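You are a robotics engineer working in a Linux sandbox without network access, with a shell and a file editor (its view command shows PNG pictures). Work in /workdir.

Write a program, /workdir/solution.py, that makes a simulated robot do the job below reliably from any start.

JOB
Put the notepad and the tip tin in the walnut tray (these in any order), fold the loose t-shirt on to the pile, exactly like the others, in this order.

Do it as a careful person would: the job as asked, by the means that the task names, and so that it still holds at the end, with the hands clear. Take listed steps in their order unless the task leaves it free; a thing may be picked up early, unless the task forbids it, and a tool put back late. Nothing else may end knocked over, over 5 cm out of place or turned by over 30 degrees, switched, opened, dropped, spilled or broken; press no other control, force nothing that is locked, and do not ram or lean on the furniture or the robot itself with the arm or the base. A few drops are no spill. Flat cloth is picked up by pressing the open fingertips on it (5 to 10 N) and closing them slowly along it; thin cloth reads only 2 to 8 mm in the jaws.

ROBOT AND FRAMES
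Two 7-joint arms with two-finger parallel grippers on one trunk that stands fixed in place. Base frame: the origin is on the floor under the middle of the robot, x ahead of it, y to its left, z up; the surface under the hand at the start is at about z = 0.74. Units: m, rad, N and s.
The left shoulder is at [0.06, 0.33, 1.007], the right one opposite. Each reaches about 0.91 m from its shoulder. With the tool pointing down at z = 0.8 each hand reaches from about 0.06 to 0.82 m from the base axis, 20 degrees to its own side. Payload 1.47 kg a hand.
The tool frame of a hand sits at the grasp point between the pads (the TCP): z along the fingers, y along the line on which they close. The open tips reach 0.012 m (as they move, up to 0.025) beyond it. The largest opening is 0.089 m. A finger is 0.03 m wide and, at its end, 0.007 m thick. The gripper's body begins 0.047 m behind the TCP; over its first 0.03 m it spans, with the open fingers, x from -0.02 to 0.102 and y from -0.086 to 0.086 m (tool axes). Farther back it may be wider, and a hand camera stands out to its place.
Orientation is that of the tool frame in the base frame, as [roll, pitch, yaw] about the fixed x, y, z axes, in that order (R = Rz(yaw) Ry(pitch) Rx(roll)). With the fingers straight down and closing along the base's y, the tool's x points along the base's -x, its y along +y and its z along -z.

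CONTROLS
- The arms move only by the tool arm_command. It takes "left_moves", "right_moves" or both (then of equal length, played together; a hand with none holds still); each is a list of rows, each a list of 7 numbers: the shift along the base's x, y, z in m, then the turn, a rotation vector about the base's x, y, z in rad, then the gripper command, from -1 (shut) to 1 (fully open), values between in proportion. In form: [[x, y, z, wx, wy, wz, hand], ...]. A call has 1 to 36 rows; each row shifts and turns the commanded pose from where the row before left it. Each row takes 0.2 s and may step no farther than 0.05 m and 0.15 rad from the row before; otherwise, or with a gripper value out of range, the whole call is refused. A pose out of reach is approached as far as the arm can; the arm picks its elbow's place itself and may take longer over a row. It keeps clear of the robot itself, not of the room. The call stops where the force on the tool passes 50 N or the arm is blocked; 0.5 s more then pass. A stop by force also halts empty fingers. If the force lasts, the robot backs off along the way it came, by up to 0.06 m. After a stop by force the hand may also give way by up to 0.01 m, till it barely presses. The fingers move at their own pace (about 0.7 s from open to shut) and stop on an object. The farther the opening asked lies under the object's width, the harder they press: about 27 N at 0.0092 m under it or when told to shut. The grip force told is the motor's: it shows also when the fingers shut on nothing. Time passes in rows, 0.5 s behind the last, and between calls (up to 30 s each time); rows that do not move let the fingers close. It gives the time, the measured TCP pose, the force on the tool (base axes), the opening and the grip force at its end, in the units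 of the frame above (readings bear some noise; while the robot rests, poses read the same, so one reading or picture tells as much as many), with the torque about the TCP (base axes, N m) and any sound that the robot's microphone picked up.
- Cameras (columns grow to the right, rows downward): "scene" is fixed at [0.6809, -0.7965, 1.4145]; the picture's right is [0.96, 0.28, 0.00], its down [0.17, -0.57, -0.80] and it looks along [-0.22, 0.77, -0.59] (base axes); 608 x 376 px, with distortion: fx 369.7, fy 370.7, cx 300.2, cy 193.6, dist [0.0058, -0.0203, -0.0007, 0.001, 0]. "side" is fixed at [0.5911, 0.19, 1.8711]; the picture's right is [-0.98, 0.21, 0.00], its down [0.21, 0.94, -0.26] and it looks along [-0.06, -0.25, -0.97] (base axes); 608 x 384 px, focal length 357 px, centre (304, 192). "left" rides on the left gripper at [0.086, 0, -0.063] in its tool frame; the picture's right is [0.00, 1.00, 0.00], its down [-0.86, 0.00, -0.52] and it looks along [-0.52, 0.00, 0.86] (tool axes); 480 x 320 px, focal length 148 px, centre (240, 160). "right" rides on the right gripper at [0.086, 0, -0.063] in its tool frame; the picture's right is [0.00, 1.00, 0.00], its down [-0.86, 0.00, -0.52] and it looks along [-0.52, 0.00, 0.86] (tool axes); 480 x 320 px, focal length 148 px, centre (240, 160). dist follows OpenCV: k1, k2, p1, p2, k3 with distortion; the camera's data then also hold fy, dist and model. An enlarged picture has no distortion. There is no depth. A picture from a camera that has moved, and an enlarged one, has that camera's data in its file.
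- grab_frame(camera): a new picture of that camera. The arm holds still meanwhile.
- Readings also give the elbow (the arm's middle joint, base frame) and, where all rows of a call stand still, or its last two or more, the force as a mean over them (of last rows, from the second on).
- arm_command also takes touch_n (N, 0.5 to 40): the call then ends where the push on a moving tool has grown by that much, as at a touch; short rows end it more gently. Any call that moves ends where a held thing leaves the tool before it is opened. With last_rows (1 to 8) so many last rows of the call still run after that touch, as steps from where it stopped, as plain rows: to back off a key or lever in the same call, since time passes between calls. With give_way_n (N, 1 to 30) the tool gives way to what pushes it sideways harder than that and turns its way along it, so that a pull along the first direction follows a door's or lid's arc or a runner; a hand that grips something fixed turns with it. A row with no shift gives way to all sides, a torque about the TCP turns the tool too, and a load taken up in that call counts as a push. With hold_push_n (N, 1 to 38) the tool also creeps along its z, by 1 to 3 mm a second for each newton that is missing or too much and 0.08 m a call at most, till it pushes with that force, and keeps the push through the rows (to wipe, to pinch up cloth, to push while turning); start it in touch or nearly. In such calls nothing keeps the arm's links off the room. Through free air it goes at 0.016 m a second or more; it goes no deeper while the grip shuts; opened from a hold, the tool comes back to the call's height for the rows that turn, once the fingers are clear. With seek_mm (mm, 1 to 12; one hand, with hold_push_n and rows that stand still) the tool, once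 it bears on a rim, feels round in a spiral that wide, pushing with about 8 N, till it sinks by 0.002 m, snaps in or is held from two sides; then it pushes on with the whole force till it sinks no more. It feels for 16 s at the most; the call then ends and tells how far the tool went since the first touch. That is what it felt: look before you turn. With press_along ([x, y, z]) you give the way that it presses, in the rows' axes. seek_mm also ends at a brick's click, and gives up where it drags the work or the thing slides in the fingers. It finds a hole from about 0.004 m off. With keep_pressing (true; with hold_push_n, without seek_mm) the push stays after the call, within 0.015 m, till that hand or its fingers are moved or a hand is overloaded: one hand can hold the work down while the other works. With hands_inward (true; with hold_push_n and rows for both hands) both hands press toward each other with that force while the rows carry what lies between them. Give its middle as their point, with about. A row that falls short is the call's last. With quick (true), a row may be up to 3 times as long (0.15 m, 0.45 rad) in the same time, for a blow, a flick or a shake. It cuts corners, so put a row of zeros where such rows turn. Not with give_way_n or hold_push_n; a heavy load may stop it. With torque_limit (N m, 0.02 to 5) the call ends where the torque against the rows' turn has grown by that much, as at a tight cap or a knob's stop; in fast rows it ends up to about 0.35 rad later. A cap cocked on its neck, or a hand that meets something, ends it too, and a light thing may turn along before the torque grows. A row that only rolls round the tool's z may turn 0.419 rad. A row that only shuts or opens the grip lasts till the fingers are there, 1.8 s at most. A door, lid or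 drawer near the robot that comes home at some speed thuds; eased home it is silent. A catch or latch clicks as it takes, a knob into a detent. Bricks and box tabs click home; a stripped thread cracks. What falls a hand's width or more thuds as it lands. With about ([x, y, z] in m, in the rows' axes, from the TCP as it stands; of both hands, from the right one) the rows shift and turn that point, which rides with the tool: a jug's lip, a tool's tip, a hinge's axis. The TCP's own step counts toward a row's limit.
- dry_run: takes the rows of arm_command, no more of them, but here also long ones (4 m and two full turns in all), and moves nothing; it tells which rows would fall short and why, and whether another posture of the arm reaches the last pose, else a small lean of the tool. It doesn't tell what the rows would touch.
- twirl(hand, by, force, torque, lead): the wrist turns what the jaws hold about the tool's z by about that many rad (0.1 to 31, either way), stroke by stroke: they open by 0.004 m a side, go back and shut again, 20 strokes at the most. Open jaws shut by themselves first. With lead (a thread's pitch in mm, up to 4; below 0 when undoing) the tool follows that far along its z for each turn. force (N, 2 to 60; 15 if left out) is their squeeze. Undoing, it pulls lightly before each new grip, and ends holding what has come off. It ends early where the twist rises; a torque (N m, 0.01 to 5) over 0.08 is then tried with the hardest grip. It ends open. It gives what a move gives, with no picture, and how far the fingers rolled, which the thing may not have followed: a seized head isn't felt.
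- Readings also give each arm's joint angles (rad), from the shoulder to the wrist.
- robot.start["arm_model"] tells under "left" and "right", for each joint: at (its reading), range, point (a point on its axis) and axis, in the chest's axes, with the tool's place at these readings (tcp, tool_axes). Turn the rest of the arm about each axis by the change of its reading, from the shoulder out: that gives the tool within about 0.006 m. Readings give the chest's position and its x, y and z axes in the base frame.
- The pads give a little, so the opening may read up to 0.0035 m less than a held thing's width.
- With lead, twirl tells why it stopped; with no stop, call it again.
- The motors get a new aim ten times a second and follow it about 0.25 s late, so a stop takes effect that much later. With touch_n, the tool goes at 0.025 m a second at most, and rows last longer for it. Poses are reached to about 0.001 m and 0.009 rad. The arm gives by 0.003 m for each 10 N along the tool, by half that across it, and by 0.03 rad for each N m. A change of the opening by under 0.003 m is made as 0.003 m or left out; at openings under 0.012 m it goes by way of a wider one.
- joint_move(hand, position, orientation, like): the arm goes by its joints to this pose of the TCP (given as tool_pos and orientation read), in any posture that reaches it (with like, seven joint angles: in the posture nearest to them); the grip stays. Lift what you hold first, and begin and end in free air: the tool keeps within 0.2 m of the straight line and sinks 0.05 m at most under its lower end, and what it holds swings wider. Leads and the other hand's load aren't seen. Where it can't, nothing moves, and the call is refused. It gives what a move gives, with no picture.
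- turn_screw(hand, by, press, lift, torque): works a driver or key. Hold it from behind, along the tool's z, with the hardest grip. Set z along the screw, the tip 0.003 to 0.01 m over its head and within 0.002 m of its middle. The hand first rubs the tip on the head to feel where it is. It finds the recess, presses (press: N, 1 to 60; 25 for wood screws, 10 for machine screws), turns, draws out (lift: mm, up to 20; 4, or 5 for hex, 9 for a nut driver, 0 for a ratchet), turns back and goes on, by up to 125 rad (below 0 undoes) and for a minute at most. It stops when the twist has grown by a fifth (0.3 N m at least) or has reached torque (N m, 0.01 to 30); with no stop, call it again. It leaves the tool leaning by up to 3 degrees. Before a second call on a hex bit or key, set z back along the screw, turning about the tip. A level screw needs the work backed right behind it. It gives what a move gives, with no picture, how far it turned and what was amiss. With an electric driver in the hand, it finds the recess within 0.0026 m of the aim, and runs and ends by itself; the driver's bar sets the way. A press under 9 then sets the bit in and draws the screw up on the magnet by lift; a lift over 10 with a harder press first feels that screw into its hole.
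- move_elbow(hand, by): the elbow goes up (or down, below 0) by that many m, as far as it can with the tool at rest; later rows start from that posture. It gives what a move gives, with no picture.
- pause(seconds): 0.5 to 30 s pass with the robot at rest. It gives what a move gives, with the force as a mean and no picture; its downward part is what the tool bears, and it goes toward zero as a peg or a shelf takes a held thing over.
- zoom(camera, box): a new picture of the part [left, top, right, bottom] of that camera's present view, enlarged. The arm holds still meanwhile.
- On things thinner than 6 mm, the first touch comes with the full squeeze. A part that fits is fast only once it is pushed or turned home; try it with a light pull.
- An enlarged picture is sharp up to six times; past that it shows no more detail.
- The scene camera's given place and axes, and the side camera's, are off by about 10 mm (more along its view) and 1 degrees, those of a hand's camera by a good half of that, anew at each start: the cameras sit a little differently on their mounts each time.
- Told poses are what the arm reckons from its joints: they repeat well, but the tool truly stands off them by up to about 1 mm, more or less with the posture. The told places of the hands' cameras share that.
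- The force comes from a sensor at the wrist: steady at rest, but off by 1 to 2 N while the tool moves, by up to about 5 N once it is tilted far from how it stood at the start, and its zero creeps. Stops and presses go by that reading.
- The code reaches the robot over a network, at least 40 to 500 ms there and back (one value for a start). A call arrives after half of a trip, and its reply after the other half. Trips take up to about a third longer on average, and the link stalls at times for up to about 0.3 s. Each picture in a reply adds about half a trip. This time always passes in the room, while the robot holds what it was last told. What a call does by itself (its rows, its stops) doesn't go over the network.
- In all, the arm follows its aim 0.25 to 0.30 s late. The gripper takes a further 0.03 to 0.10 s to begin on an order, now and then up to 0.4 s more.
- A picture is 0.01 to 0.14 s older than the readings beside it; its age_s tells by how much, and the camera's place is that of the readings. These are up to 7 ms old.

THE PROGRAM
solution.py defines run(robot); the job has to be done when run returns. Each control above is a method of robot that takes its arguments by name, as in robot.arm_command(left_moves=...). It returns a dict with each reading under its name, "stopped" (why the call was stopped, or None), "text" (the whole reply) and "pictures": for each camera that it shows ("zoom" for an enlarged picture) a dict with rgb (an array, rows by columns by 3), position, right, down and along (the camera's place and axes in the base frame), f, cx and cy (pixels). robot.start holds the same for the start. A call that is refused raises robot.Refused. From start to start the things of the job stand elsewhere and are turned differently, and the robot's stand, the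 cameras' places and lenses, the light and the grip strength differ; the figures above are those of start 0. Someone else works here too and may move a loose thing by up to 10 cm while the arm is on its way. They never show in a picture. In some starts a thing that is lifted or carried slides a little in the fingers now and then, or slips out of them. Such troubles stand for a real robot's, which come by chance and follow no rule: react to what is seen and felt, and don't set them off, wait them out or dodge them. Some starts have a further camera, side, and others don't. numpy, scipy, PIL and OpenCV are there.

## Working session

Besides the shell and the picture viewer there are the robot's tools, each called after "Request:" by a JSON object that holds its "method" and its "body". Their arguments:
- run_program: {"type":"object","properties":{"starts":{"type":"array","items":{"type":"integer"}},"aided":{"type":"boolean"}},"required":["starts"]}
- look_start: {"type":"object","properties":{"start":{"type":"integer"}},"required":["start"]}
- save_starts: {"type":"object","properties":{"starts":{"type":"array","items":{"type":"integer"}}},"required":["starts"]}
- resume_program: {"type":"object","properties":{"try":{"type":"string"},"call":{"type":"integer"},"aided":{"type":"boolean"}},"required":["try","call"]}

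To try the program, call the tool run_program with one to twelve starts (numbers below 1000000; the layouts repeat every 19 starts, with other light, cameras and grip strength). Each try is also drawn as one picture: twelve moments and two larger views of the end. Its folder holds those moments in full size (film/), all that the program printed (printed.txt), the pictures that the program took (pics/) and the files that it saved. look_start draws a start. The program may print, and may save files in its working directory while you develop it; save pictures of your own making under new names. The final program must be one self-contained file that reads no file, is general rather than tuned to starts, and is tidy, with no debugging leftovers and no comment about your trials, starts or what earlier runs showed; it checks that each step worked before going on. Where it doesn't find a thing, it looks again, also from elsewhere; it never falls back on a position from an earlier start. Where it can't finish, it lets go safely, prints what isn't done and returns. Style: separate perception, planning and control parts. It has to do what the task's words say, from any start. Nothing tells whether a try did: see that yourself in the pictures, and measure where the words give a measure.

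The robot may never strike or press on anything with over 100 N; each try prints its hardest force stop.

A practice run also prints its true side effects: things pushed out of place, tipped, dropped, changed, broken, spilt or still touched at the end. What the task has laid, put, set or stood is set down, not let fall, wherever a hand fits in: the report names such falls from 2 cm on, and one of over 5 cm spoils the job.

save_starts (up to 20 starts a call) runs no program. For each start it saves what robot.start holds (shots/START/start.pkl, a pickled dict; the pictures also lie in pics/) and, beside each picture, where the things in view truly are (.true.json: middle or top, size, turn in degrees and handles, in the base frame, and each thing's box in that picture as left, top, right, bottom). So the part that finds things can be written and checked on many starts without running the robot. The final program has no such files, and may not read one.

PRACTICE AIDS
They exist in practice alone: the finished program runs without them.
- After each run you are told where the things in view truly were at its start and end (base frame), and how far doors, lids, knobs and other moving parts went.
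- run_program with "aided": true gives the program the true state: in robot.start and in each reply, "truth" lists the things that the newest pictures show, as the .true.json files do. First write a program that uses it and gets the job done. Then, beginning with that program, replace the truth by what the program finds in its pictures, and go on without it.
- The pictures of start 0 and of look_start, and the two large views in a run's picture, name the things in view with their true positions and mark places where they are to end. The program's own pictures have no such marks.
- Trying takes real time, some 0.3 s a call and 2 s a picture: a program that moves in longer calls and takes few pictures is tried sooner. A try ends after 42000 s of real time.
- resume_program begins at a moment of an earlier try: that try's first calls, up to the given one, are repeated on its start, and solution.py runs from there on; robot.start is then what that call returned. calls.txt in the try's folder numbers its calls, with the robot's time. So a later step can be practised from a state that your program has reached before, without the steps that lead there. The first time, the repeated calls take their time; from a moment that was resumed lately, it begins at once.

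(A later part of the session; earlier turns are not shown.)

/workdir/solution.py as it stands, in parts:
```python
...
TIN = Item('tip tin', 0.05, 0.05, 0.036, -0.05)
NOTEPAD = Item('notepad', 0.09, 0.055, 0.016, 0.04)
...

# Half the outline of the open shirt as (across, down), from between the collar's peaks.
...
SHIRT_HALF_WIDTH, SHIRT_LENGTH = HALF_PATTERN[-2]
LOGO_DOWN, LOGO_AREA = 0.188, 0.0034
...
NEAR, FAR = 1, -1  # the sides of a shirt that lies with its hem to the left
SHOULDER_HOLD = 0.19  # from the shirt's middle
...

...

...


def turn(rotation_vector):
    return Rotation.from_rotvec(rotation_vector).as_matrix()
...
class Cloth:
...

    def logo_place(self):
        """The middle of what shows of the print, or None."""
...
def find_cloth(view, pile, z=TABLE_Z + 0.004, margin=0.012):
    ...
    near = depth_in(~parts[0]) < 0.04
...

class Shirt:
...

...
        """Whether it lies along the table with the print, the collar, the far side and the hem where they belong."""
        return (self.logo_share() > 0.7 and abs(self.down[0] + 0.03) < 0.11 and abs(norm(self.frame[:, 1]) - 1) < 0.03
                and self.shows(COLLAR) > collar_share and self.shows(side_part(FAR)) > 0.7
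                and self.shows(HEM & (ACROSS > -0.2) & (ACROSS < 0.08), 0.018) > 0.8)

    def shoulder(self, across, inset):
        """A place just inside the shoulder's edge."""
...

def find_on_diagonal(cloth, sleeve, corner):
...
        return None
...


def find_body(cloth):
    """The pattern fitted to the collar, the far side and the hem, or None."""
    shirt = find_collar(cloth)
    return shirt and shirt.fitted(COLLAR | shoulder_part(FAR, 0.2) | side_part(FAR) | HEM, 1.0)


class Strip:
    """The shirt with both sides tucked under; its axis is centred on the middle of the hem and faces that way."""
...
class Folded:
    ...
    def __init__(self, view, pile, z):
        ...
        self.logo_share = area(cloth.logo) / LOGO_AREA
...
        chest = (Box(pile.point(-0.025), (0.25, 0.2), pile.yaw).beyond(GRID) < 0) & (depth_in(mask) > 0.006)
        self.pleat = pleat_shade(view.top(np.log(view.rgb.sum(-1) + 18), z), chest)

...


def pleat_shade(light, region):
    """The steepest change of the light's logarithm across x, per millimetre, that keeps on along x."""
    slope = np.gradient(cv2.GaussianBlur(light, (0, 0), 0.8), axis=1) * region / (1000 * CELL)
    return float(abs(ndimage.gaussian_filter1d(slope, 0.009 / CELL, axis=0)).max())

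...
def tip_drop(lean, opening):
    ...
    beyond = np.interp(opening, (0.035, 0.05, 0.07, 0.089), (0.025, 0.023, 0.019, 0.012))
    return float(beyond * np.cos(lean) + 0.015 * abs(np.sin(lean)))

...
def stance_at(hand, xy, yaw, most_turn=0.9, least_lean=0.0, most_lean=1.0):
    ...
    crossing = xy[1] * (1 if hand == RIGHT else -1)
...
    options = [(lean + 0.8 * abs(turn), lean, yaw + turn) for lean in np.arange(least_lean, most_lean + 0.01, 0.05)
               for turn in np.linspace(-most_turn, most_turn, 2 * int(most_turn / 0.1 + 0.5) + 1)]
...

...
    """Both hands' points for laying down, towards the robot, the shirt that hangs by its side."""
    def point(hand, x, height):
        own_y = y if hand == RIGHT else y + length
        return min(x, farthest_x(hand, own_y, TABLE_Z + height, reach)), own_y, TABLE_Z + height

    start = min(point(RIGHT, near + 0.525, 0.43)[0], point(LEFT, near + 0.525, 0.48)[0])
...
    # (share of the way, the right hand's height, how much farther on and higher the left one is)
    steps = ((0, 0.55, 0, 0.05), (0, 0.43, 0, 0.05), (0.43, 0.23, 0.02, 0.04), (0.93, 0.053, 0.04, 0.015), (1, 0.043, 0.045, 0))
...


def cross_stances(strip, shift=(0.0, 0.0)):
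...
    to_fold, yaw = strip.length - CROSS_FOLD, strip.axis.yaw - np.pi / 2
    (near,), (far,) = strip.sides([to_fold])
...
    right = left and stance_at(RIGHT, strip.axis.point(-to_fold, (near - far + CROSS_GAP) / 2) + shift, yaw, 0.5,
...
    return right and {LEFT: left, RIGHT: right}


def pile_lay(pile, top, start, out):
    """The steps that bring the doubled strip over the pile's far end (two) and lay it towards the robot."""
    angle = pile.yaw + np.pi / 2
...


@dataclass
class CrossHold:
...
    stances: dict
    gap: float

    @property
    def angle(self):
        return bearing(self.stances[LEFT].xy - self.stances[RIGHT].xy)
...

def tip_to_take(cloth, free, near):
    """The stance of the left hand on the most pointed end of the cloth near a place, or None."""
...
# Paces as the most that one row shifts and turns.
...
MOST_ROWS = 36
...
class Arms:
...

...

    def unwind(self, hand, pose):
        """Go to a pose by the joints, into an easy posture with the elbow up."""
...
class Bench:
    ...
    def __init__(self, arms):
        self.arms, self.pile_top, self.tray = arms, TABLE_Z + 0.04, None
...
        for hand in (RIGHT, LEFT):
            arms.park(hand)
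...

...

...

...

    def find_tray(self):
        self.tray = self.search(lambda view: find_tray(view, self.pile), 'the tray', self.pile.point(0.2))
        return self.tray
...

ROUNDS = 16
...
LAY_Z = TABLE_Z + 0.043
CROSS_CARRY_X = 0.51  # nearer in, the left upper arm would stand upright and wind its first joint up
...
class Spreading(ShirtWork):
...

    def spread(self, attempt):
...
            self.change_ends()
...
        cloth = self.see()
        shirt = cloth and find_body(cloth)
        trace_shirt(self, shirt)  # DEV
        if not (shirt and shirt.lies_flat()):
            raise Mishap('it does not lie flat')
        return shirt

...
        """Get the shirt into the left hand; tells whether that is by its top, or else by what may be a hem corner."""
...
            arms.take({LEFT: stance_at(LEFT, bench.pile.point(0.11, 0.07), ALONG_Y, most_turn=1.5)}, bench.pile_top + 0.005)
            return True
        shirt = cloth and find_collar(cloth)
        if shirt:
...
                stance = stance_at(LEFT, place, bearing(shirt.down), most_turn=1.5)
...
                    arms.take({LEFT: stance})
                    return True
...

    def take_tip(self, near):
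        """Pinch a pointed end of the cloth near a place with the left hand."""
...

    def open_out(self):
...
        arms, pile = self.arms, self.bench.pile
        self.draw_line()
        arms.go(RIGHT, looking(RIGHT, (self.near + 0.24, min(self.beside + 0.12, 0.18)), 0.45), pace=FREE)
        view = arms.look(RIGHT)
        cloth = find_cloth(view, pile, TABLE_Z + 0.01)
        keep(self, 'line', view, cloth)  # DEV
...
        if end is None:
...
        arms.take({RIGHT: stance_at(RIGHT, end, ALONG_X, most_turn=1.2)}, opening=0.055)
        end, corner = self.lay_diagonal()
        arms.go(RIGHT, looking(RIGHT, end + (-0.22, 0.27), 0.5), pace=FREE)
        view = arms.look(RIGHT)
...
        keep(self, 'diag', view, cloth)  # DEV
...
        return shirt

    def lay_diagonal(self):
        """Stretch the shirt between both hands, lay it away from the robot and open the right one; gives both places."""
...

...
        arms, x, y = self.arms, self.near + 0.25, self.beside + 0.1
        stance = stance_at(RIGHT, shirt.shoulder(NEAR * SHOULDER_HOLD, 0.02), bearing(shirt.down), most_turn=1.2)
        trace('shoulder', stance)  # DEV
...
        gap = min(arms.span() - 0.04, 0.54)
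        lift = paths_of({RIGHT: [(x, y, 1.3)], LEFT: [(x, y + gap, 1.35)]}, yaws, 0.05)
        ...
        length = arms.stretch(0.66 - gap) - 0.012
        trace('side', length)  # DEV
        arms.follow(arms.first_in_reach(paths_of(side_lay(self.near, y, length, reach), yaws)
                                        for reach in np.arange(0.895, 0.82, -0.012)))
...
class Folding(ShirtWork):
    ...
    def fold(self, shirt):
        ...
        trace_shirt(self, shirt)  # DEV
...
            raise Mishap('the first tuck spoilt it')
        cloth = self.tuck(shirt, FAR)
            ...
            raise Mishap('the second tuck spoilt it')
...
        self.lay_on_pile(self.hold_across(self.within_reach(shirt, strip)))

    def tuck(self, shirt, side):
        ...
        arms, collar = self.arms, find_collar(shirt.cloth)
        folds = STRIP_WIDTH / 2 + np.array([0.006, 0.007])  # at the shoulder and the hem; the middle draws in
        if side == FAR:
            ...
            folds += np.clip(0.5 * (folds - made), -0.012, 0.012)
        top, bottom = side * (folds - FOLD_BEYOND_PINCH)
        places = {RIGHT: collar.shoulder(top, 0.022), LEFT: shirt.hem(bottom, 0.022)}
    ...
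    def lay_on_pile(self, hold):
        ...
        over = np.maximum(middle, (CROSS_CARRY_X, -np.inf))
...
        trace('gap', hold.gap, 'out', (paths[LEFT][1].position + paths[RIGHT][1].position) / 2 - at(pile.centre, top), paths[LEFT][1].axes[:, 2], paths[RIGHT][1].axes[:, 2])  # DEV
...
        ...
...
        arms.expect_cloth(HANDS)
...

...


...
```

```bash
cd /workdir; cat > tmp/ed10.py <<'EOF'
exec(open('/workdir/dev/ed.py').read())
# ---- head
sub(0,"STRIP_WIDTH = 0.26  # with the sides tucked under; its ends widen to the pile's width as they hang",
      "SHOULDER_HOLD = 0.19  # from the shirt's middle\nSTRIP_WIDTH = 0.25  # with the sides tucked under; its ends widen to the pile's width as they hang")
sub(0,"def turn(rotation_vector):", '''def long_axis(points):
    return bearing(np.linalg.eigh(np.cov(points.T))[1][:, 1])


def turn(rotation_vector):''')
# ---- shirt perception
between(3,"    def logo_within(self","    def logo_place","")
sub(3,"    return Cloth(blobs((view.top(cloth, z) > 0.5) & beside & near, 0.0)[0], pale_part(view, z))",
      "    mask = blobs((view.top(cloth, z) > 0.5) & beside & near, 0.0)[0]\n    return Cloth(mask, pale_part(view, z) & (pile.beyond(GRID) > -0.05))")
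sub(3,"    def lies_flat(self):","    def lies_flat(self, collar_share=0.5):")
sub(3,"self.shows(COLLAR) > 0.5 and","self.shows(COLLAR) > collar_share and")
between(3,"    def offers_shoulder(self):","    def shoulder(self, across","")
between(3,"def find_on_diagonal(","class Strip:",'''def find_on_diagonal(cloth, sleeve, corner):
    """The pattern laid by the print, if the shirt lies face up between its far sleeve and its near hem corner; or None."""
    if area(cloth.logo) < 0.7 * LOGO_AREA:
        return None
    logo, expected = GRID[cloth.logo], bearing(corner - sleeve) - DIAGONAL_ANGLE
    off = half_turn(long_axis(logo) - expected)
    frame = np.column_stack([heading(expected + off + np.pi / 2), heading(expected + off)])
    shirt = Shirt(cloth, logo.mean(0) - frame @ (0, LOGO_DOWN), frame)
    to_edge = run_length(cloth.mask, shirt.point(SHOULDER_HOLD, shoulder_down(SHOULDER_HOLD) + 0.08), -shirt.down)
    to_corner = norm(corner - shirt.point(SHIRT_HALF_WIDTH, SHIRT_LENGTH))
    trace('on diagonal', off, to_edge - 0.08, to_corner, area(cloth.logo) / LOGO_AREA)  # DEV
    return shirt if abs(off) < 0.45 and abs(to_edge - 0.08) < 0.04 and to_corner < 0.15 else None


def find_body(cloth):
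    """The pattern fitted to the collar, the far side and the hem, or None."""
    shirt = find_collar(cloth)
    return shirt and shirt.fitted(COLLAR | shoulder_part(FAR, 0.2) | side_part(FAR) | HEM, 1.0)


''')
sub(0,"LOGO_DOWN, LOGO_AREA = 0.188, 0.0034","LOGO_DOWN, LOGO_AREA = 0.188, 0.0034\nDIAGONAL_ANGLE = 0.86  # between the shirt's length and the line from a sleeve to the other side's hem corner")
sub(3,'''        self.logo, self.turned = (logo.mean(0), half_turn(bearing(np.linalg.eigh(np.cov(logo.T))[1][:, 1]))) if len(logo) > 9 else (np.ones(2), 1.0)
''','''        self.logo, self.turned = (logo.mean(0), half_turn(long_axis(logo))) if len(logo) > 9 else (np.ones(2), 1.0)
''')
sub(3,'''chest)


def pleat_shade''','''chest)

    def faults(self):
        """What keeps it from being neat."""
        out = np.maximum(-self.low, self.high) - np.divide(PILE_SIZE, 2)
        (left_x, left_y), (right_x, right_y) = self.peaks
        checks = {'sticks out': out.max() < 0.017,
                  'is too wide': self.high[1] - self.low[1] < PILE_SIZE[1] + 0.027,
                  'hides its print': self.logo_share > 0.7,
                  'is off the middle': abs(self.logo[0] + 0.012) < 0.018 and abs(self.logo[1]) < 0.014,
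                  'is askew': abs(self.turned) < 0.075 and abs(left_x - right_x) < 0.015,
                  'has its collar out of shape': left_y - right_y > 0.125 and abs(left_y + right_y) < 0.035,
                  'is pleated': self.pleat < 0.017}
        return [fault for fault, passed in checks.items() if not passed]


def pleat_shade''')
# ---- planning
sub(4,"0.015 * np.sin(lean))","0.015 * abs(np.sin(lean)))")
sub(4,'''    least_lean = min(most_lean, max(least_lean, np.interp(crossing, (0.2, 0.4), (0.0, 0.3))))
''','''    if crossing > 0.2:
        least_lean = np.clip(np.interp(crossing, (0.2, 0.4), (0.0, 0.3)), least_lean, most_lean)
''')
between(4,"def side_lay(","def tip_to_take(",'''def side_lay(near, y, length, reach):
    """Both hands' points for laying down, towards the robot, the shirt that hangs by its side."""
    def point(hand, x, height):
        own_y = y if hand == RIGHT else y + length
        return min(x, farthest_x(hand, own_y, TABLE_Z + height, reach)), own_y, TABLE_Z + height

    start = min(point(RIGHT, near + 0.525, 0.43)[0], point(LEFT, near + 0.525, 0.48)[0])
    way = start - max(start - 0.455, near - 0.02)
    # (share of the way, the right hand's height, how much farther on and higher the left one is)
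    steps = ((0, 0.55, 0, 0.05), (0, 0.43, 0, 0.05), (0.43, 0.23, 0.02, 0.04), (0.93, 0.053, 0.04, 0.015), (1, 0.043, 0.045, 0))
    return {RIGHT: [point(RIGHT, start - share * way, z) for share, z, _, _ in steps],
            LEFT: [point(LEFT, start - share * way - on, z + dz) for share, z, on, dz in steps]}


def cross_stances(strip, shift=(0.0, 0.0)):
    """Where the hands, leaning apart, pinch the strip across its middle if it were shifted by so much, or None."""
    to_fold, yaw = strip.length - CROSS_FOLD, strip.axis.yaw - np.pi / 2
    (near,), (far,) = strip.sides([to_fold])
    left = stance_at(LEFT, strip.axis.point(-to_fold, (near - far - CROSS_GAP) / 2) + shift, yaw, 0.5, -0.3, 0.2)
    right = left and stance_at(RIGHT, strip.axis.point(-to_fold, (near - far + CROSS_GAP) / 2) + shift, yaw, 0.5,
                               max(left.lean, 0) + 0.25, 0.55)
    return right and {LEFT: left, RIGHT: right}


def pile_lay(pile, top, start, out):
    """The steps that bring the doubled strip over the pile's far end (two) and lay it towards the robot."""
    angle = pile.yaw + np.pi / 2
    steps = ((out, 0.375, 1), (min(out, 0.22), 0.345, 1), (-0.11, 0.06, 0.5), (-0.167, 0.02, 0))
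    return ([(at((start + pile.point(0.1)) / 2 - (0, 0.07), top + 0.39), angle - 0.2, CROSS_TILT)]
            + [(at(pile.point(ahead), top + z), angle, share * CROSS_TILT) for ahead, z, share in steps])


@dataclass
class CrossHold:
    """Both hands' fingertips on the line across the strip's middle, as they pinched it."""
    stances: dict
    gap: float

    @property
    def angle(self):
        return bearing(self.stances[LEFT].xy - self.stances[RIGHT].xy)

    def pose(self, hand, middle, angle, tilt, pitch):
        """The fingers pitch about the line and tilt towards each other, which keeps the hanging sides from flaring."""
        stance, line, inward = self.stances[hand], at(heading(angle), 0), 1 if hand == RIGHT else -1
        change = turn(inward * tilt * np.cross(line, UP)) @ turn(pitch * line) @ turn((angle - self.angle) * UP)
        return Pose(middle - inward * self.gap / 2 * line + change @ UP * tip_drop(0, 0), change @ tool_axes(stance.yaw, stance.lean))

    def poses(self, step):
        """Both hands' poses, pitched alike and no more than the reach asks; unlike pitches would pleat the cloth."""
        choices = ({hand: self.pose(hand, *step, pitch) for hand in HANDS} for pitch in sorted(np.arange(-1.8, 1.85, 0.1), key=abs))
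        return max(choices, key=lambda poses: min(0.025, *(slack(hand, pose.position, pose.axes) for hand, pose in poses.items())))

    def paths(self, steps):
        """Both hands' ways for steps of (the line's middle, its angle, the tilt)."""
        poses = [self.poses(step) for step in steps]
        return {hand: [both[hand] for both in poses] for hand in HANDS}


''')
# ---- control
sub(5,"FREE, BRISK, STEADY, CREEP = (0.12, 0.4), (0.07, 0.25), (0.049, 0.148), (0.003, 0.05)",
      "FREE, BRISK, STEADY, GENTLE, CREEP = (0.12, 0.4), (0.07, 0.25), (0.049, 0.148), (0.025, 0.1), (0.003, 0.05)")
sub(5,'''    def unwind(self, hand, pose):''','''    def wait(self, seconds):
        self.call('pause', seconds=seconds)

    def unwind(self, hand, pose):''')
# ---- bench
sub(6,'''    def find_tray(self):
        self.tray =''','''    def pile_view(self):
        self.arms.go(RIGHT, looking(RIGHT, self.pile.centre, 0.5), pace=FREE)
        return self.arms.look(RIGHT)

    def follow_pile(self):
        """Take the pile's new place if it is seen to have moved."""
        pile = find_pile(self.pile_view(), self.pile_top)
        trace('pile now', pile, 'was', self.pile)  # DEV
        if pile is not None and np.linalg.norm(np.subtract(pile.corners(), self.pile.corners()), axis=1).max() > 0.01:
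            self.pile = pile

    def pile_is_clear(self):
        view = self.pile_view()
        return all(found is None or found[1] == TABLE_Z for found in (self.item_in(view, item) for item in ITEMS))

    def find_tray(self):
        self.tray =''')
sub(6,"        self.arms, self.pile_top, self.tray = arms, TABLE_Z + 0.04, None\n",
      "        self.arms, self.pile_top, self.tray = arms, TABLE_Z + 0.04, None\n        self.pile_covered = False  # whether the shirt may have come to lie on it\n")
sub(0,"NOTEPAD = Item('notepad', 0.09, 0.055, 0.016, 0.04)\n","NOTEPAD = Item('notepad', 0.09, 0.055, 0.016, 0.04)\nITEMS = (TIN, NOTEPAD)\n")
# ---- the shirt
sub(7,'''FOLD_INSIDE_PINCH = 0.005
SHOULDER_HOLD = 0.19  # from the shirt's middle
''','''ROUNDS = 16
FOLD_BEYOND_PINCH = 0.004
''')
between(7,"    def spread(self, attempt):","    def take_tip(self",'''    def spread(self, attempt):
        """What hangs lowest from the shirt's top is a hem corner, and from there the other side's sleeve."""
        if self.take_up(attempt):
            self.change_ends()
        self.lay_by_side(self.open_out())
        cloth = self.see()
        shirt = cloth and find_body(cloth)
        trace_shirt(self, shirt)  # DEV
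        if not (shirt and shirt.lies_flat()):
            raise Mishap('it does not lie flat')
        return shirt

    def take_up(self, attempt):
        """Get the shirt into the left hand; tells whether that is by its top, or else by what may be a hem corner."""
        arms, bench, cloth = self.arms, self.bench, self.see()
        if bench.pile_covered and (cloth is None or area(cloth.mask) < 0.02):
            arms.take({LEFT: stance_at(LEFT, bench.pile.point(0.11, 0.07), ALONG_Y, most_turn=1.5)}, bench.pile_top + 0.005)
            return True
        shirt = cloth and find_collar(cloth)
        if shirt:
            # Hung from this shoulder, the shirt opens out face up.
            side, usable = FAR if shirt.face_up() else NEAR, bench.free() & (depth_in(cloth.mask) > 0.01)
            trace('take up', side, shirt.origin, shirt.down, shirt.logo_share())  # DEV
            for across in (SHOULDER_HOLD, 0.14, 0.1):
                place = shirt.shoulder(side * across, 0.02)
                stance = stance_at(LEFT, place, bearing(shirt.down), most_turn=1.5)
                if stance and sample(usable, place)[0]:
                    arms.take({LEFT: stance})
                    return True
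        middle = np.array([self.near + 0.3, self.beside + 0.38]) if cloth is None else cloth.centre
        self.take_tip(middle + ((0, 0.3), (-0.3, 0), (0, -0.3))[attempt % 3])
        return attempt % 4 != 0

''')
between(7,"    def unfurl(self","    def lay_diagonal(self",'''    def open_out(self):
        """Lay the shirt out between the left hand and its farthest end; gives it if it then lies face up."""
        arms, pile = self.arms, self.bench.pile
        self.draw_line()
        arms.go(RIGHT, looking(RIGHT, (self.near + 0.24, min(self.beside + 0.12, 0.18)), 0.45), pace=FREE)
        view = arms.look(RIGHT)
        cloth = find_cloth(view, pile, TABLE_Z + 0.01)
        keep(self, 'line', view, cloth)  # DEV
        end = cloth and cloth.farthest_from(arms.position(LEFT)[:2], self.bench.free())
        if end is None:
            raise Mishap('its end is not to be seen')
        arms.take({RIGHT: stance_at(RIGHT, end, ALONG_X, most_turn=1.2)}, opening=0.055)
        end, corner = self.lay_diagonal()
        arms.go(RIGHT, looking(RIGHT, end + (-0.22, 0.27), 0.5), pace=FREE)
        view = arms.look(RIGHT)
        cloth = find_cloth(view, pile, margin=-1 if end[1] < self.beside - 0.1 else 0.012)
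        keep(self, 'diag', view, cloth)  # DEV
        shirt = cloth and find_on_diagonal(cloth, end, corner)
        if not shirt:
            raise Mishap('it did not open out face up')
        return shirt

''')
between(7,"    def hold_side(self","        gap = min(arms.span() - 0.04",'''    def lay_by_side(self, shirt):
        """Take the near shoulder to the hem corner that is held, hang the shirt by that side and draw it down on to the table."""
        arms, x, y = self.arms, self.near + 0.25, self.beside + 0.1
        stance = stance_at(RIGHT, shirt.shoulder(NEAR * SHOULDER_HOLD, 0.02), bearing(shirt.down), most_turn=1.2)
        trace('shoulder', stance)  # DEV
        yaws = {RIGHT: ALONG_X + arms.take({RIGHT: stance})[RIGHT].yaw - bearing(shirt.down), LEFT: ALONG_X + 0.6}
''')
sub(7,"trace('side', length, 'towards', towards)","trace('side', length)")
sub(7,"side_lay(self.near, y, length, reach, towards)","side_lay(self.near, y, length, reach)")
sub(7,'''        if not (shirt and shirt.lies_flat()):
            raise Mishap('the first tuck''','''        if not (shirt and shirt.lies_flat(collar_share=0.3)):
            raise Mishap('the first tuck''')
sub(7,'''        self.lay_on_pile(self.hold_across(self.within_reach(shirt, strip)))
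''','''        self.bench.follow_pile()
        self.lay_on_pile(self.hold_across(self.within_reach(shirt, strip)))
''')
sub(7,"np.array([0.007, 0.003])  # at the shoulder and the hem; the middle draws in","np.array([0.006, 0.007])  # at the shoulder and the hem; the middle draws in")
sub(7,"side * (folds + FOLD_INSIDE_PINCH)","side * (folds - FOLD_BEYOND_PINCH)")
between(7,"        arms.follow(hold.paths([(at(middle, TABLE_Z + 0.11)",None,'''        arms.follow(hold.paths([(at(middle, TABLE_Z + 0.085), angle, 0), (at(over - (0, 0.05), 1.025), angle + 0.1, CROSS_TILT / 2),
                                (at(over - (0, 0.13), top + 0.39), angle + 0.5, CROSS_TILT)]))
        slack_span = arms.span()
        hold.gap += arms.stretch(0.05, 1.5) - slack_span - 0.008
        paths = arms.first_in_reach(hold.paths(pile_lay(pile, top, over, out)) for out in np.arange(0.235, 0.14, -0.012))
        trace('gap', hold.gap, 'out', (paths[LEFT][1].position + paths[RIGHT][1].position) / 2 - at(pile.centre, top), paths[LEFT][1].axes[:, 2], paths[RIGHT][1].axes[:, 2])  # DEV
        self.bench.pile_covered = True
        arms.follow({hand: path[:1] for hand, path in paths.items()})
        arms.follow({hand: path[1:2] for hand, path in paths.items()}, GENTLE)
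        arms.wait(2.0)
        arms.expect_cloth(HANDS)
        dev_hang(self)  # DEV
        arms.follow({hand: path[2:] for hand, path in paths.items()})
        arms.release(HANDS)

    def faults(self):
        """What is seen to be wrong with the shirt on the pile."""
        self.arms.retire({LEFT: looking(LEFT, (self.near + 0.3, self.beside + 0.38), 0.6), RIGHT: WAITING})
        view = self.bench.pile_view()
        dev_after(self, view)  # DEV
        return Folded(view, self.bench.pile, self.bench.pile_top + 0.012).faults()


def fold_shirt(arms, bench):
    """Tells whether the shirt lies neatly on the pile in the end."""
    spreading, folding = Spreading(arms, bench), Folding(arms, bench)
    for attempt in range(ROUNDS):
        if late(): break  # DEV
        try:
            folding.fold(spreading.spread(attempt))
            faults = folding.faults()
        except Mishap as mishap:
            print(f't-shirt: {mishap}')
            trace('MISHAP', mishap)  # DEV
            folding.let_go()
            continue
        faults = dev_faults(faults)  # DEV
        if faults:
            print('t-shirt: on the pile it ' + ', '.join(faults))
        if not faults or attempt >= ROUNDS - 3:
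            return not faults
    return False


def run(robot):
    arms, done = Arms(robot), dict.fromkeys([TIN.name, NOTEPAD.name, 't-shirt'], False)
    variant(robot)  # DEV
    try:
        bench = Bench(arms)
        trace(bench.pile, bench.table)  # DEV
        dev_layout(bench)  # DEV
        stowing = Stowing(arms, bench)
        for item in ITEMS:
            done[item.name] = stowing.stow(item)
        bench.find_pile()
        dev_before(arms, bench)  # DEV
        if not bench.pile_is_clear():
            raise Mishap('the pile is not clear for the t-shirt')
        done['t-shirt'] = fold_shirt(arms, bench)
        for item in ITEMS:
            done[item.name] = stowing.stow(item)
    except Mishap as mishap:
        print(mishap)
    for hand in HANDS:
        with suppress(Mishap):
            arms.park(hand)
    undone = [name for name, is_done in done.items() if not is_done]
    print('Not done: ' + ', '.join(undone) if undone else 'Done.')


''')
# ---- dev
sub(8,"ROUNDS=6\n","")
between(8,"VAR={0:","START={}",'''VAR={0:[(.25,.15,.1),(.26,.15,.1)],14:[(.25,.15,.1),(.25,.15,0)],17:[(.25,.15,.1),(.26,.15,.2)],7:[(.26,.15,.1),(.25,.13,.1)],
8:[(.25,.15,0),(.26,.13,.1)],3:[(.25,.15,.1),(.25,.15,.2)],5:[(.25,.13,.1),(.26,.15,.2)],10:[(.25,.15,.2),(.25,.15,.1)],2:[(.25,.15,.1),(.26,.15,0)],
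13:[(.25,.17,.1),(.26,.15,.1)],1:[(.25,.15,0),(.25,.17,.1)],16:[(.26,.15,.2),(.25,.13,0)]}
''')
between(8,"def variant(robot):","def snap(",'''def variant(robot):
    START.update(robot.start)
def dev_layout(bench):
    START['layout']=min(PILES,key=lambda k:norm(np.subtract(PILES[k],bench.pile.centre))); next_variant()
''')
between(8,"def pile_views(",None,'''def dev_before(arms,bench):
    job=ShirtWork(arms,bench); keep(job,'before',arms.look(RIGHT),None)
def dev_hang(job):
    p=job.arms.call('grab_frame',camera='scene')['pictures']['scene']
    COUNT[1]+=1; trace('HANG',COUNT[1],'call',COUNT[0],truth(job.arms))
    pickle.dump(dict(pic=dict(p),truth=job.arms.readings.get('truth'),pile=vars(job.bench.pile)),open(f'h{COUNT[1]:02d}.pkl','wb'))
def dev_after(job,view):
    keep(job,'after',view,None); snap(job,'after')
def dev_faults(faults):
    trace('FAULTS',faults)
    DONE[0]+=1; next_variant()
    return faults or (['forced redo'] if DONE[0]<LAYS and not late(0.8) else [])
''')
EOF
python3 tmp/ed10.py && dev/build.sh && python3 -m pyflakes solution.py 2>&1 | head; cat tmp/mock.py
```

```text
1629 ../solution.py
python3.13: No module named pyflakes
import sys, os
os.chdir('/workdir/tmp/mk')
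exec(open('/workdir/solution.py').read())
R='/workdir/runs/'
class Mock:
    class Refused(Exception): pass
    def __init__(s, d):
        s.p={h:np.array([0.36,SHOULDER[h][1],1.3]) for h in HANDS}; s.R={h:tool_axes(0,0.5) for h in HANDS}; s.w={h:0.089 for h in HANDS}; s.t=0; s.d=d
        s.start=s.reply(); s.state=0
    def reply(s,**k):
        r=dict(stopped=None,text='',t=round(s.t,1))
        for h in HANDS: r.update({h+'_joint angles':[0]*7,h+'_tool_pos':s.p[h].tolist(),h+'_orientation':Rotation.from_matrix(s.R[h]).as_euler('xyz').tolist(),h+'_width':max(s.w[h],0.007),h+'_ft_force':[0,0,0]})
        r.update(k); return r
    def joint_move(s,hand,position,orientation,like): s.p[hand]=np.array(position); s.R[hand]=Rotation.from_euler('xyz',orientation).as_matrix(); return s.reply()
    def arm_command(s,left_moves=None,right_moves=None,quick=False,touch_n=None,hold_push_n=None,**k):
        rows={h:m for h,m in ((LEFT,left_moves),(RIGHT,right_moves)) if m}; n=len(next(iter(rows.values()))); assert all(len(m)==n for m in rows.values()) and n<=36
        was=dict(s.w); worst={h:1 for h in rows}; stop=None
        for i in range(n):
            for h,m in rows.items():
                r=np.array(m[i]); assert norm(r[:3])<=0.05*(3 if quick else 1) and norm(r[3:6])<=0.15*(3 if quick else 1)
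                s.p[h]=s.p[h]+r[:3]; s.R[h]=Rotation.from_rotvec(r[3:6]).as_matrix()@s.R[h]; s.w[h]=(r[6]+1)/2*0.089
                worst[h]=min(worst[h],slack(h,s.p[h],s.R[h]))
            s.t+=0.2
            if touch_n and len(rows)==2 and (i>=n*0.45): stop='as was asked'; break
        s.t+=0.9
        for h in rows:
            if worst[h]<0.002: print('  short',COUNT[0]+1,h,round(worst[h],3),s.p[h].round(2))
        if any(was[h]==0 and s.w[h]>0 for h in rows) or (s.state==0 and s.p[LEFT][2]>1.5): s.state+=1
        return s.reply(stopped=stop)
    def dry_run(s,**k): return dict(text='',stopped=None)
    def grab_frame(s,camera): return s.reply()
    def zoom(s,camera,box):
        if camera in('scene','side'): return s.reply(pictures={'zoom':{}})
        k=pickle.load(open(R+SEQ.pop(0).replace(':','/')+'.pkl','rb')); s.arms.mounts=k['mounts']
        return s.reply(pictures={'zoom':k['picture']})

def seq(t): return ['017_start'+q for q in t.split()]
k=pickle.load(open(R+'017_start10/k07_before.pkl','rb'))
SEQ=seq('10:k01_see 10:k01_see 10:k02_line 10:k03_diag 10:k04_see 10:k05_see 10:k06_see 10:k09_after 10:k09_after'); LAYS=1; STRIP_WIDTH=0.265
START.update(pickle.load(open('/workdir/shots/10/start.pkl','rb')))
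m=Mock(0); a=m.arms=Arms(m); a.mounts=k['mounts']; b=Bench.__new__(Bench); b.arms=a; b.pile_top=0.78; b.pile=Box(**k['pile']); b.table=Table(**k['table']); b.tray=Box(np.array([0.76,-0.33]),TRAY_SIZE,0)
print(fold_shirt(a,b), m.t, SEQ)
s=Spreading(a,b)
SEQ=seq('10:k04_see 10:k04_see'); s.spread(1); print(SEQ)
SEQ=seq('10:k06_see 10:k03_diag 10:k03_diag 10:k02_line 10:k08_see'); 
try: s.spread(1)
except Mishap as e: print(e)
print(SEQ); s.let_go()
SEQ=seq('10:k04_see'); c=s.see(); sh=find_body(c,NEAR); print(s.offers_side(sh)); s.lay_by_side(s.hold_side(sh),False); s.hold_side(sh); s.let_go()
F=Folding(a,b); SEQ=seq('10:k06_see 10:k06_see'); sh=find_collar(F.see()); st=Strip.of(sh)
cs=cross_stances; cross_stances=lambda s,x=(0,0): x[1]<-0.01 and cs(s,x); print(F.within_reach(sh,st).axis, st.axis)
```

```bash
cd /workdir; cat > tmp/dg.py <<'EOF'
exec(open('/workdir/dev/kv.py').read().split("if __name__")[0])
import re
TR=[]
def trace(*a): TR.append(a)
ims=[];labs=[]
for run in sys.argv[1:]:
  for s in starts(run):
    log=open(f'/workdir/runs/{run}_start{s}/log.txt').read().split('\n')
    for k in kept(run,s):
        if k['tag']!='diag': continue
        i=next(i for i,l in enumerate(log) if f"KEEP {k['n']} diag" in l)
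        rows=[l for l in log[:i] if re.match(r'\d+ \[',l) and 't=None' not in l]
        l=next(l for l in rows[::-1] if all(float(w)<0.012 for w in re.findall(r'\] w([\d.]+)',l)))
        corner,end=[np.array(eval(p))[:2] for p in re.findall(r'\| (\[[^\]]*\])',l)]
        on=end[1]<max(c[1] for c in k['pile'].corners())-0.105
        cloth=find_cloth(k['view'],k['pile'],margin=-1 if on else 0.012)
        TR.clear(); b=find_on_diagonal(cloth,end,corner)
        im=draw(k)
        def mark(p,col): r,c=cell_of(p); cv2.circle(im,(int(c),int(r)),5,col,-1)
        if b: mark(b.shoulder(0.19,0.02),(255,255,0))
        print(run,s,k['n'],'on' if on else '  ','OK' if b else '--',np.round(TR[0][1:],3) if TR else 'logo %.2f'%(area(cloth.logo)/LOGO_AREA))
        if not b or on: ims.append(crop(k,im)); labs.append(f"{run} {s}:{k['n']} {'OK' if b else ''}")
sheet(ims,6,'/workdir/tmp/a.png',size=(300,228),labels=labs)
EOF
python3 tmp/dg.py 022; python3 tmp/fo.py 022 after | cut -c1-230
```

```text
022 19 4    -- logo 0.00
022 19 5    -- logo 0.00
022 19 6    -- logo 0.48
022 20 4    -- logo 0.00
022 20 5    -- logo 0.32
022 21 4    OK [ 0.041 -0.001  0.063  0.994]
022 21 14    OK [ 0.066 -0.018  0.049  0.951]
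022 22 4    OK [ 0.049 -0.004  0.072  0.947]
022 22 14    OK [ 0.026 -0.009  0.041  0.947]
022 24 4    -- logo 0.00
022 24 5    -- logo 0.48
022 24 14    OK [ 0.052 -0.001  0.034  0.98 ]
022 26 4    OK [6.000e-03 1.000e-03 6.600e-02 1.039e+00]
022 26 14    OK [0.061 0.006 0.04  1.068]
022 26 15    OK [0.163 0.007 0.032 0.984]
022 27 4    OK [ 0.058 -0.002  0.067  0.904]
022 27 11    OK [0.019 0.007 0.049 0.894]
022 29 4    OK [0.037 0.    0.051 0.912]
022 29 14    OK [0.077 0.004 0.039 0.942]
022 32 4    OK [ 0.062 -0.007  0.033  0.969]
022 32 14    OK [0.134 0.003 0.09  0.982]
022 32 15    OK [0.287 0.003 0.08  0.921]
022 32 16    OK [ 0.423 -0.012  0.085  0.851]
022 32 20    OK [0.048 0.006 0.132 1.006]
022 32 21    OK [ 0.223 -0.001  0.127  0.911]
022 32 22    -- [ 0.454 -0.018  0.136  0.802]
022 33 4 on OK [ 0.093 -0.011  0.076  0.915]
022 33 15 on OK [ 0.256 -0.005  0.054  0.844]
022 33 19 on -- logo 0.05
022 35 4    OK [ 0.047 -0.002  0.06   0.948]
022 35 14    OK [0.06  0.004 0.033 0.94 ]
022 36 4 on OK [ 0.08  -0.01   0.08   0.788]
022 36 8 on -- [-1.206 -0.08   0.498  0.921]
022 36 11 on -- logo 0.00
022 36 15 on -- logo 0.00
21:8  [-0.214 -0.161] [ 0.163  0.150] pk [ 0.161  0.071  0.163 -0.065] logo 0.81 [-0.044 -0.015] -0.15 pl  36 | T [-0.202 -0.156] 0.148 neck [ 0.126 -0.029] ['sticks out', 'is off the middle', 'is askew', 'is pleated']
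21:18 [-0.193 -0.164] [ 0.165  0.151] pk [ 0.165  0.047  0.163 -0.065] logo 0.88 [-0.022 -0.001] -0.08 pl  32 | T [-0.182 -0.144] 0.139 neck [ 0.138 -0.001] ['sticks out', 'is too wide', 'is askew', 'has its collar out of shape', 
22:8  [-0.214 -0.154] [ 0.162  0.149] pk [ 0.160  0.071  0.162 -0.064] logo 0.86 [-0.036  0.011] -0.04 pl  35 | T [-0.205 -0.139] 0.143 neck [ 0.134  0.028] ['sticks out', 'is off the middle', 'is pleated']
24:18 [-0.221 -0.146] [ 0.163  0.174] pk [ 0.161  0.071  0.163 -0.063] logo 0.85 [-0.043  0.018]  0.15 pl  18 | T [-0.217 -0.144] 0.170 neck [ 0.134  0.045] ['sticks out', 'is too wide', 'is off the middle', 'is askew', 'is pleate
26:8  [-0.191 -0.152] [ 0.176  0.159] pk [ 0.176  0.064  0.173 -0.074] logo 0.95 [-0.022 -0.007] -0.02 pl  14 | T [-0.179 -0.152] 0.152 neck [ 0.170  0.000] []
26:19 [-0.190 -0.163] [ 0.171  0.150] pk [ 0.171  0.056  0.171 -0.058] logo 0.90 [-0.025  0.004] -0.03 pl  61 | T [-0.183 -0.161] 0.149 neck [ 0.163  0.016] ['sticks out', 'is too wide', 'has its collar out of shape', 'is pleated'
27:15 [-0.210 -0.155] [ 0.166  0.153] pk [ 0.166  0.051  0.161 -0.063] logo 0.88 [-0.030 -0.003] -0.10 pl  13 | T [-0.207 -0.163] 0.147 neck [ 0.142 -0.020] ['sticks out', 'is askew', 'has its collar out of shape']
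29:8  [-0.212 -0.164] [ 0.164  0.163] pk [ 0.164  0.054  0.162 -0.064] logo 0.88 [-0.035 -0.002] -0.12 pl  14 | T [-0.202 -0.169] 0.158 neck [ 0.145 -0.018] ['sticks out', 'is too wide', 'is off the middle', 'is askew', 'has its c
29:18 [-0.197 -0.158] [ 0.170  0.164] pk [ 0.165  0.082  0.170 -0.056] logo 0.89 [-0.029  0.001]  0.05 pl  13 | T [-0.187 -0.152] 0.142 neck [ 0.163  0.015] ['sticks out', 'is too wide']
32:8  [-0.199 -0.145] [ 0.174  0.159] pk [ 0.174  0.068  0.165 -0.082] logo 0.99 [-0.018 -0.003] -0.02 pl  12 | T [-0.192 -0.140] 0.153 neck [ 0.151 -0.006] []
33:9  [-0.193 -0.155] [ 0.178  0.158] pk [ 0.178  0.076  0.169 -0.068] logo 0.92 [-0.012  0.004] -0.02 pl  10 | T [-0.179 -0.150] 0.154 neck [ 0.156  0.006] []
35:8  [-0.207 -0.160] [ 0.169  0.152] pk [ 0.169  0.043  0.161 -0.062] logo 0.94 [-0.027 -0.011] -0.13 pl  11 | T [-0.195 -0.159] 0.147 neck [ 0.143 -0.027] ['sticks out', 'is askew', 'has its collar out of shape']
35:18 [-0.192 -0.149] [ 0.175  0.166] pk [ 0.175  0.079  0.173 -0.061] logo 0.92 [-0.020  0.007]  0.01 pl  13 | T [-0.182 -0.144] 0.161 neck [ 0.162  0.010] ['sticks out', 'is too wide']
```

View /workdir/tmp/a.png

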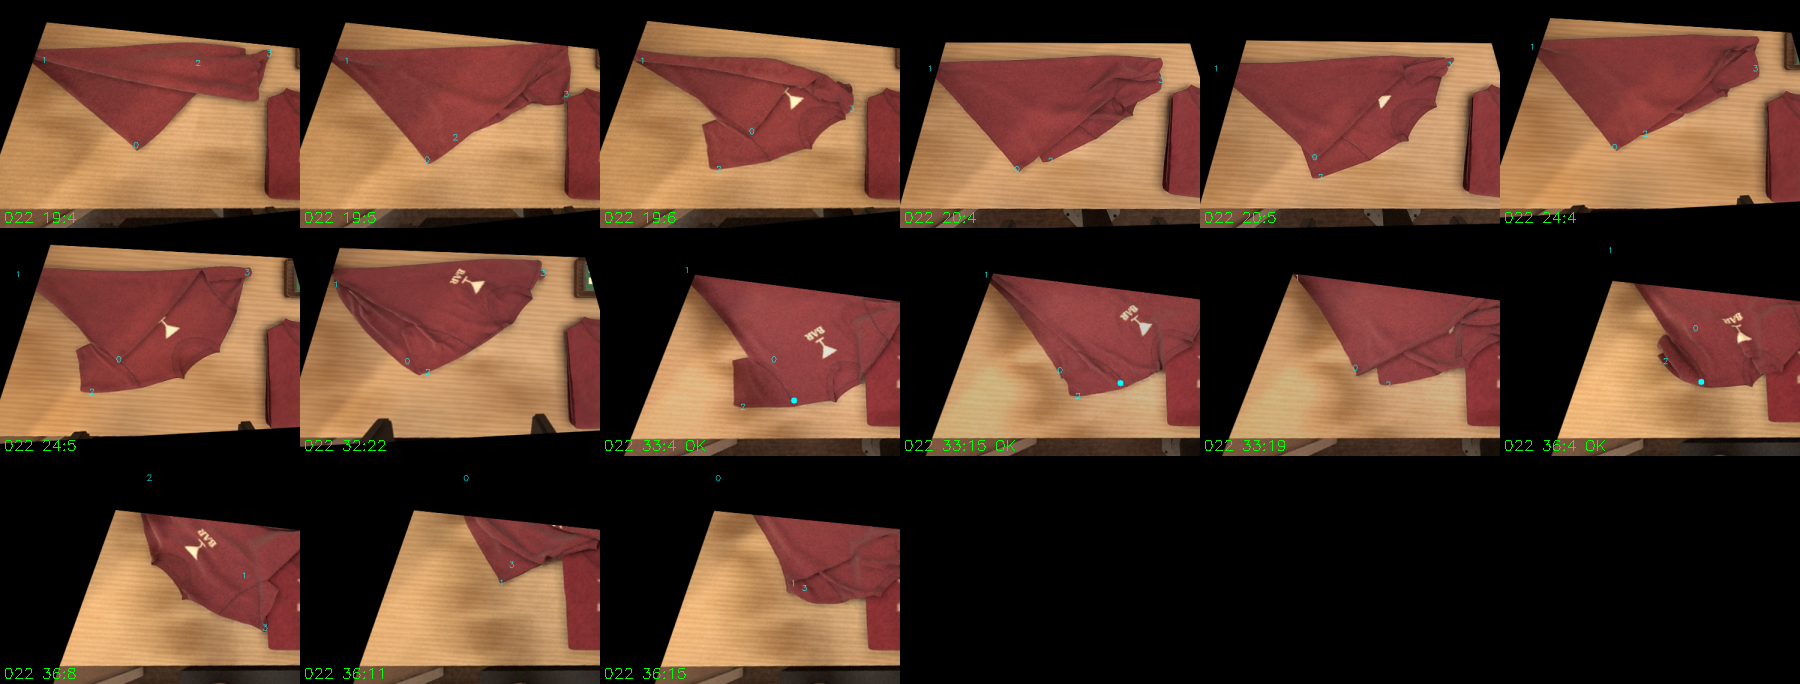

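```bash
cd /workdir; cat > tmp/ed11.py <<'EOF'
exec(open('/workdir/dev/ed.py').read())
sub(7,"looking(RIGHT, end + (-0.22, 0.27), 0.5)","looking(RIGHT, end + 0.35 * (corner - end) - (0.18, 0), 0.5)")
sub(7,"((0, 0.3), (-0.3, 0), (0, -0.3))[attempt % 3]","((0, 0.3), (0, -0.3), (-0.3, 0))[attempt % 3]")
EOF
python3 tmp/ed11.py; dev/build.sh; ls runs/022_start35 | tr '\n' ' '
python3 - <<'EOF'
s=open('/workdir/tmp/mock.py').read()
s=s[:s.index('def seq(t)')].replace("    def grab_frame(s,camera): return s.reply()","    def grab_frame(s,camera): return s.reply(pictures={camera:{}})\n    def pause(s,seconds): return s.reply()")
s+='''def seq(t): return ['022_start'+q for q in t.split()]
k=pickle.load(open(R+'022_start35/k01_before.pkl','rb'))
SEQ=seq('35:k02_see 35:k02_see 35:k03_line 35:k04_diag 35:k05_see 35:k06_see 35:k07_see 35:k01_before 35:k18_after 35:k11_see 35:k12_see 35:k12_see 35:k13_line 35:k14_diag 35:k15_see 35:k16_see 35:k17_see 35:k01_before 35:k18_after'); LAYS=1; STRIP_WIDTH=0.265; ROUNDS=4
START.update(pickle.load(open('/workdir/shots/16/start.pkl','rb')))
m=Mock(0); a=m.arms=Arms(m); a.mounts=k['mounts']; b=Bench.__new__(Bench); b.arms=a; b.pile_top=0.78; b.pile=Box(**k['pile']); b.table=Table(**k['table']); b.tray=Box(b.pile.point(0.3),TRAY_SIZE,0); b.pile_covered=False
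print(fold_shirt(a,b), m.t, SEQ)
SEQ=seq('35:k01_before'); print(b.pile_is_clear())
s=Spreading(a,b)
for q in ('35:k05_see','35:k07_see','35:k04_diag'):
    SEQ=seq(q+' '+q); print(s.take_up(1),SEQ); s.let_go()
F=Folding(a,b); SEQ=seq('35:k07_see 35:k07_see'); sh=find_collar(F.see()); st=Strip.of(sh)
cs=cross_stances; cross_stances=lambda s,x=(0,0): x[1]<-0.01 and cs(s,x); print(F.within_reach(sh,st).axis, st.axis)
'''
open('/workdir/tmp/mock.py','w').write(s)
EOF
python3 tmp/mock.py; grep -v '^[0-9]' tmp/mk/log.txt | cut -c1-250
```

```text
1629 ../solution.py
calls.txt film.png k01_before.pkl k02_see.pkl k03_line.pkl k04_diag.pkl k05_see.pkl k06_see.pkl k07_see.pkl k08_after.pkl k09_after2.pkl k11_see.pkl k12_see.pkl k13_line.pkl k14_diag.pkl k15_see.pkl k16_see.pkl k17_see.pkl k18_after.pkl k19_after2.pkl log.txt printed.txt s10.pkl s20.pkl solution.py t-shirt: on the pile it sticks out, is too wide
  short 98 left 0.002 [ 0.45 -0.08  1.57]
t-shirt: on the pile it sticks out, is too wide
False 253.29999999999714 []
True
True ['022_start35:k05_see']
  short 202 left -0.005 [ 0.7  -0.02  0.94]
True ['022_start35:k07_see']
True ['022_start35:k04_diag']
Box(centre=array([0.457, 0.565]), size=(0.68, 0.286), yaw=1.6370697607035476) Box(centre=array([0.457, 0.565]), size=(0.68, 0.286), yaw=1.6368949355287223)
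    KEEP 1 see call 4 None
    tip [0.4   0.558] Stance(xy=([0.418, 0.371]), yaw=1.0364, lean=0.0)
    dry ok
    KEEP 2 line call 15 None
    dry ok
    diagonal 0.7361 -0.1063 0.72 0.72
    dry ok
    KEEP 3 diag call 27 None
    on diagonal 0.0487 -0.0020 0.0841 0.9482
    shoulder Stance(xy=([0.353, 0.249]), yaw=0.7595, lean=0.0732)
    dry ok
    side 0.5745
    dry ok
    KEEP 4 see call 41 None
    shirt [ 0.509 -0.106] [[-0.999  0.002] [-0.064  0.978]] logo 1.0235 flat True collar 1.00 far shoulder 1.00 far side 1.00 hem 1.00
    dry ok
    tuck 0.1345 0.1355 {'left': Stance(xy=([0.331, 0.542]), yaw=1.6361, lean=0.0), 'right': Stance(xy=([ 0.372, -0.047]), yaw=1.6361, lean=0.0)}
    KEEP 5 see call 53 None
    shirt [ 0.47  -0.112] [[-0.996  0.02 ] [-0.059  0.993]] logo 1.0223 flat True collar 1.00 far shoulder 1.00 far side 1.00 hem 0.93
    near fold [0.147 0.137]
    dry ok
    tuck -0.1302 -0.1367 {'left': Stance(xy=([0.568, 0.54 ]), yaw=1.6299, lean=0.0), 'right': Stance(xy=([ 0.606, -0.06 ]), yaw=1.6299, lean=0.0)}
    KEEP 6 see call 65 None
    strip Box(centre=([0.457, 0.565]), size=(0.68, 0.286), yaw=1.6368) 0.6826 [[0.152 0.145 0.144 0.143 0.143 0.144 0.143 0.149] [0.148 0.147 0.144 0.144 0.145 0.142 0.146 0.151]]
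    pile now Box(centre=([ 0.468, -0.287]), size=(0.372, 0.286), yaw=0.0679) was Box(centre=([ 0.468, -0.287]), size=(0.372, 0.286), yaw=0.0675)
    shift 0.0
    cross {'left': Stance(xy=([0.553, 0.253]), yaw=0.0660, lean=-0.3), 'right': Stance(xy=([0.403, 0.243]), yaw=0.0660, lean=0.25)}
    dry ok
    dry ok
    gap 0.182 out [0.215 0.015 0.39 ] [ 0.77  -0.302 -0.561] [ 0.737  0.357 -0.575]
    HANG 7 call 79 None
    KEEP 8 after call 86 None
    SNAP 9 after call 88 None
    FAULTS ['sticks out', 'is too wide']
    VARIANT None 0.265 0.15 0.1
    KEEP 10 see call 92 None
    dry ok
    KEEP 11 see call 105 None
    tip [0.522 0.097] Stance(xy=([0.517, 0.115]), yaw=-1.0653, lean=0.0)
    dry ok
    KEEP 12 line call 116 None
    dry ok
    diagonal 0.755 -0.1063 0.72 0.72
    dry ok
    KEEP 13 diag call 128 None
    on diagonal 0.0601 0.0040 0.0647 0.9400
    shoulder Stance(xy=([0.323, 0.245]), yaw=0.7709, lean=0.0676)
    dry ok
    side 0.5929
    dry ok
    KEEP 14 see call 142 None
    shirt [ 0.482 -0.108] [[-0.994  0.027] [-0.006  0.999]] logo 1.0329 flat True collar 0.98 far shoulder 1.00 far side 1.00 hem 1.00
    dry ok
    tuck 0.1345 0.1355 {'left': Stance(xy=([0.344, 0.555]), yaw=1.5767, lean=0.0), 'right': Stance(xy=([ 0.357, -0.055]), yaw=1.5767, lean=0.0)}
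    KEEP 15 see call 154 None
    shirt [ 0.456 -0.111] [[-0.995  0.014] [-0.015  1.003]] logo 1.0411 flat True collar 1.00 far shoulder 1.00 far side 1.00 hem 0.95
    near fold [0.136 0.132]
    dry ok
    tuck -0.1357 -0.1392 {'left': Stance(xy=([0.584, 0.548]), yaw=1.5859, lean=0.0), 'right': Stance(xy=([ 0.597, -0.055]), yaw=1.5859, lean=0.0)}
    KEEP 16 see call 166 None
    strip Box(centre=([0.467, 0.576]), size=(0.68, 0.286), yaw=1.6058) 0.6873 [[0.142 0.137 0.136 0.134 0.133 0.134 0.137 0.142] [0.139 0.138 0.136 0.135 0.134 0.133 0.138 0.144]]
    pile now Box(centre=([ 0.468, -0.287]), size=(0.372, 0.286), yaw=0.0679) was Box(centre=([ 0.468, -0.287]), size=(0.372, 0.286), yaw=0.0675)
    shift 0.0
    cross {'left': Stance(xy=([0.553, 0.256]), yaw=0.0350, lean=-0.3), 'right': Stance(xy=([0.403, 0.251]), yaw=0.0350, lean=0.25)}
    dry ok
    dry ok
    gap 0.1819 out [0.215 0.015 0.39 ] [ 0.77  -0.302 -0.561] [ 0.737  0.357 -0.575]
    HANG 17 call 180 None
    KEEP 18 after call 187 None
    SNAP 19 after call 189 None
    FAULTS ['sticks out', 'is too wide']
    VARIANT None 0.265 0.15 0.1
    KEEP 20 see call 195 None
    take up -1 [ 0.506 -0.105] [0.016 1.   ] 1.0235
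    dry ok
    KEEP 21 see call 205 None
    take up -1 [ 0.505 -0.116] [-0.006  1.   ] 1.0717
    dry ok
    KEEP 22 see call 215 None
    take up -1 [0.43 0.05] [0.739 0.673] 0.9541
    dry ok
    KEEP 23 see call 225 None
    shift 0.02
    dry ok
    KEEP 24 see call 236 None
```

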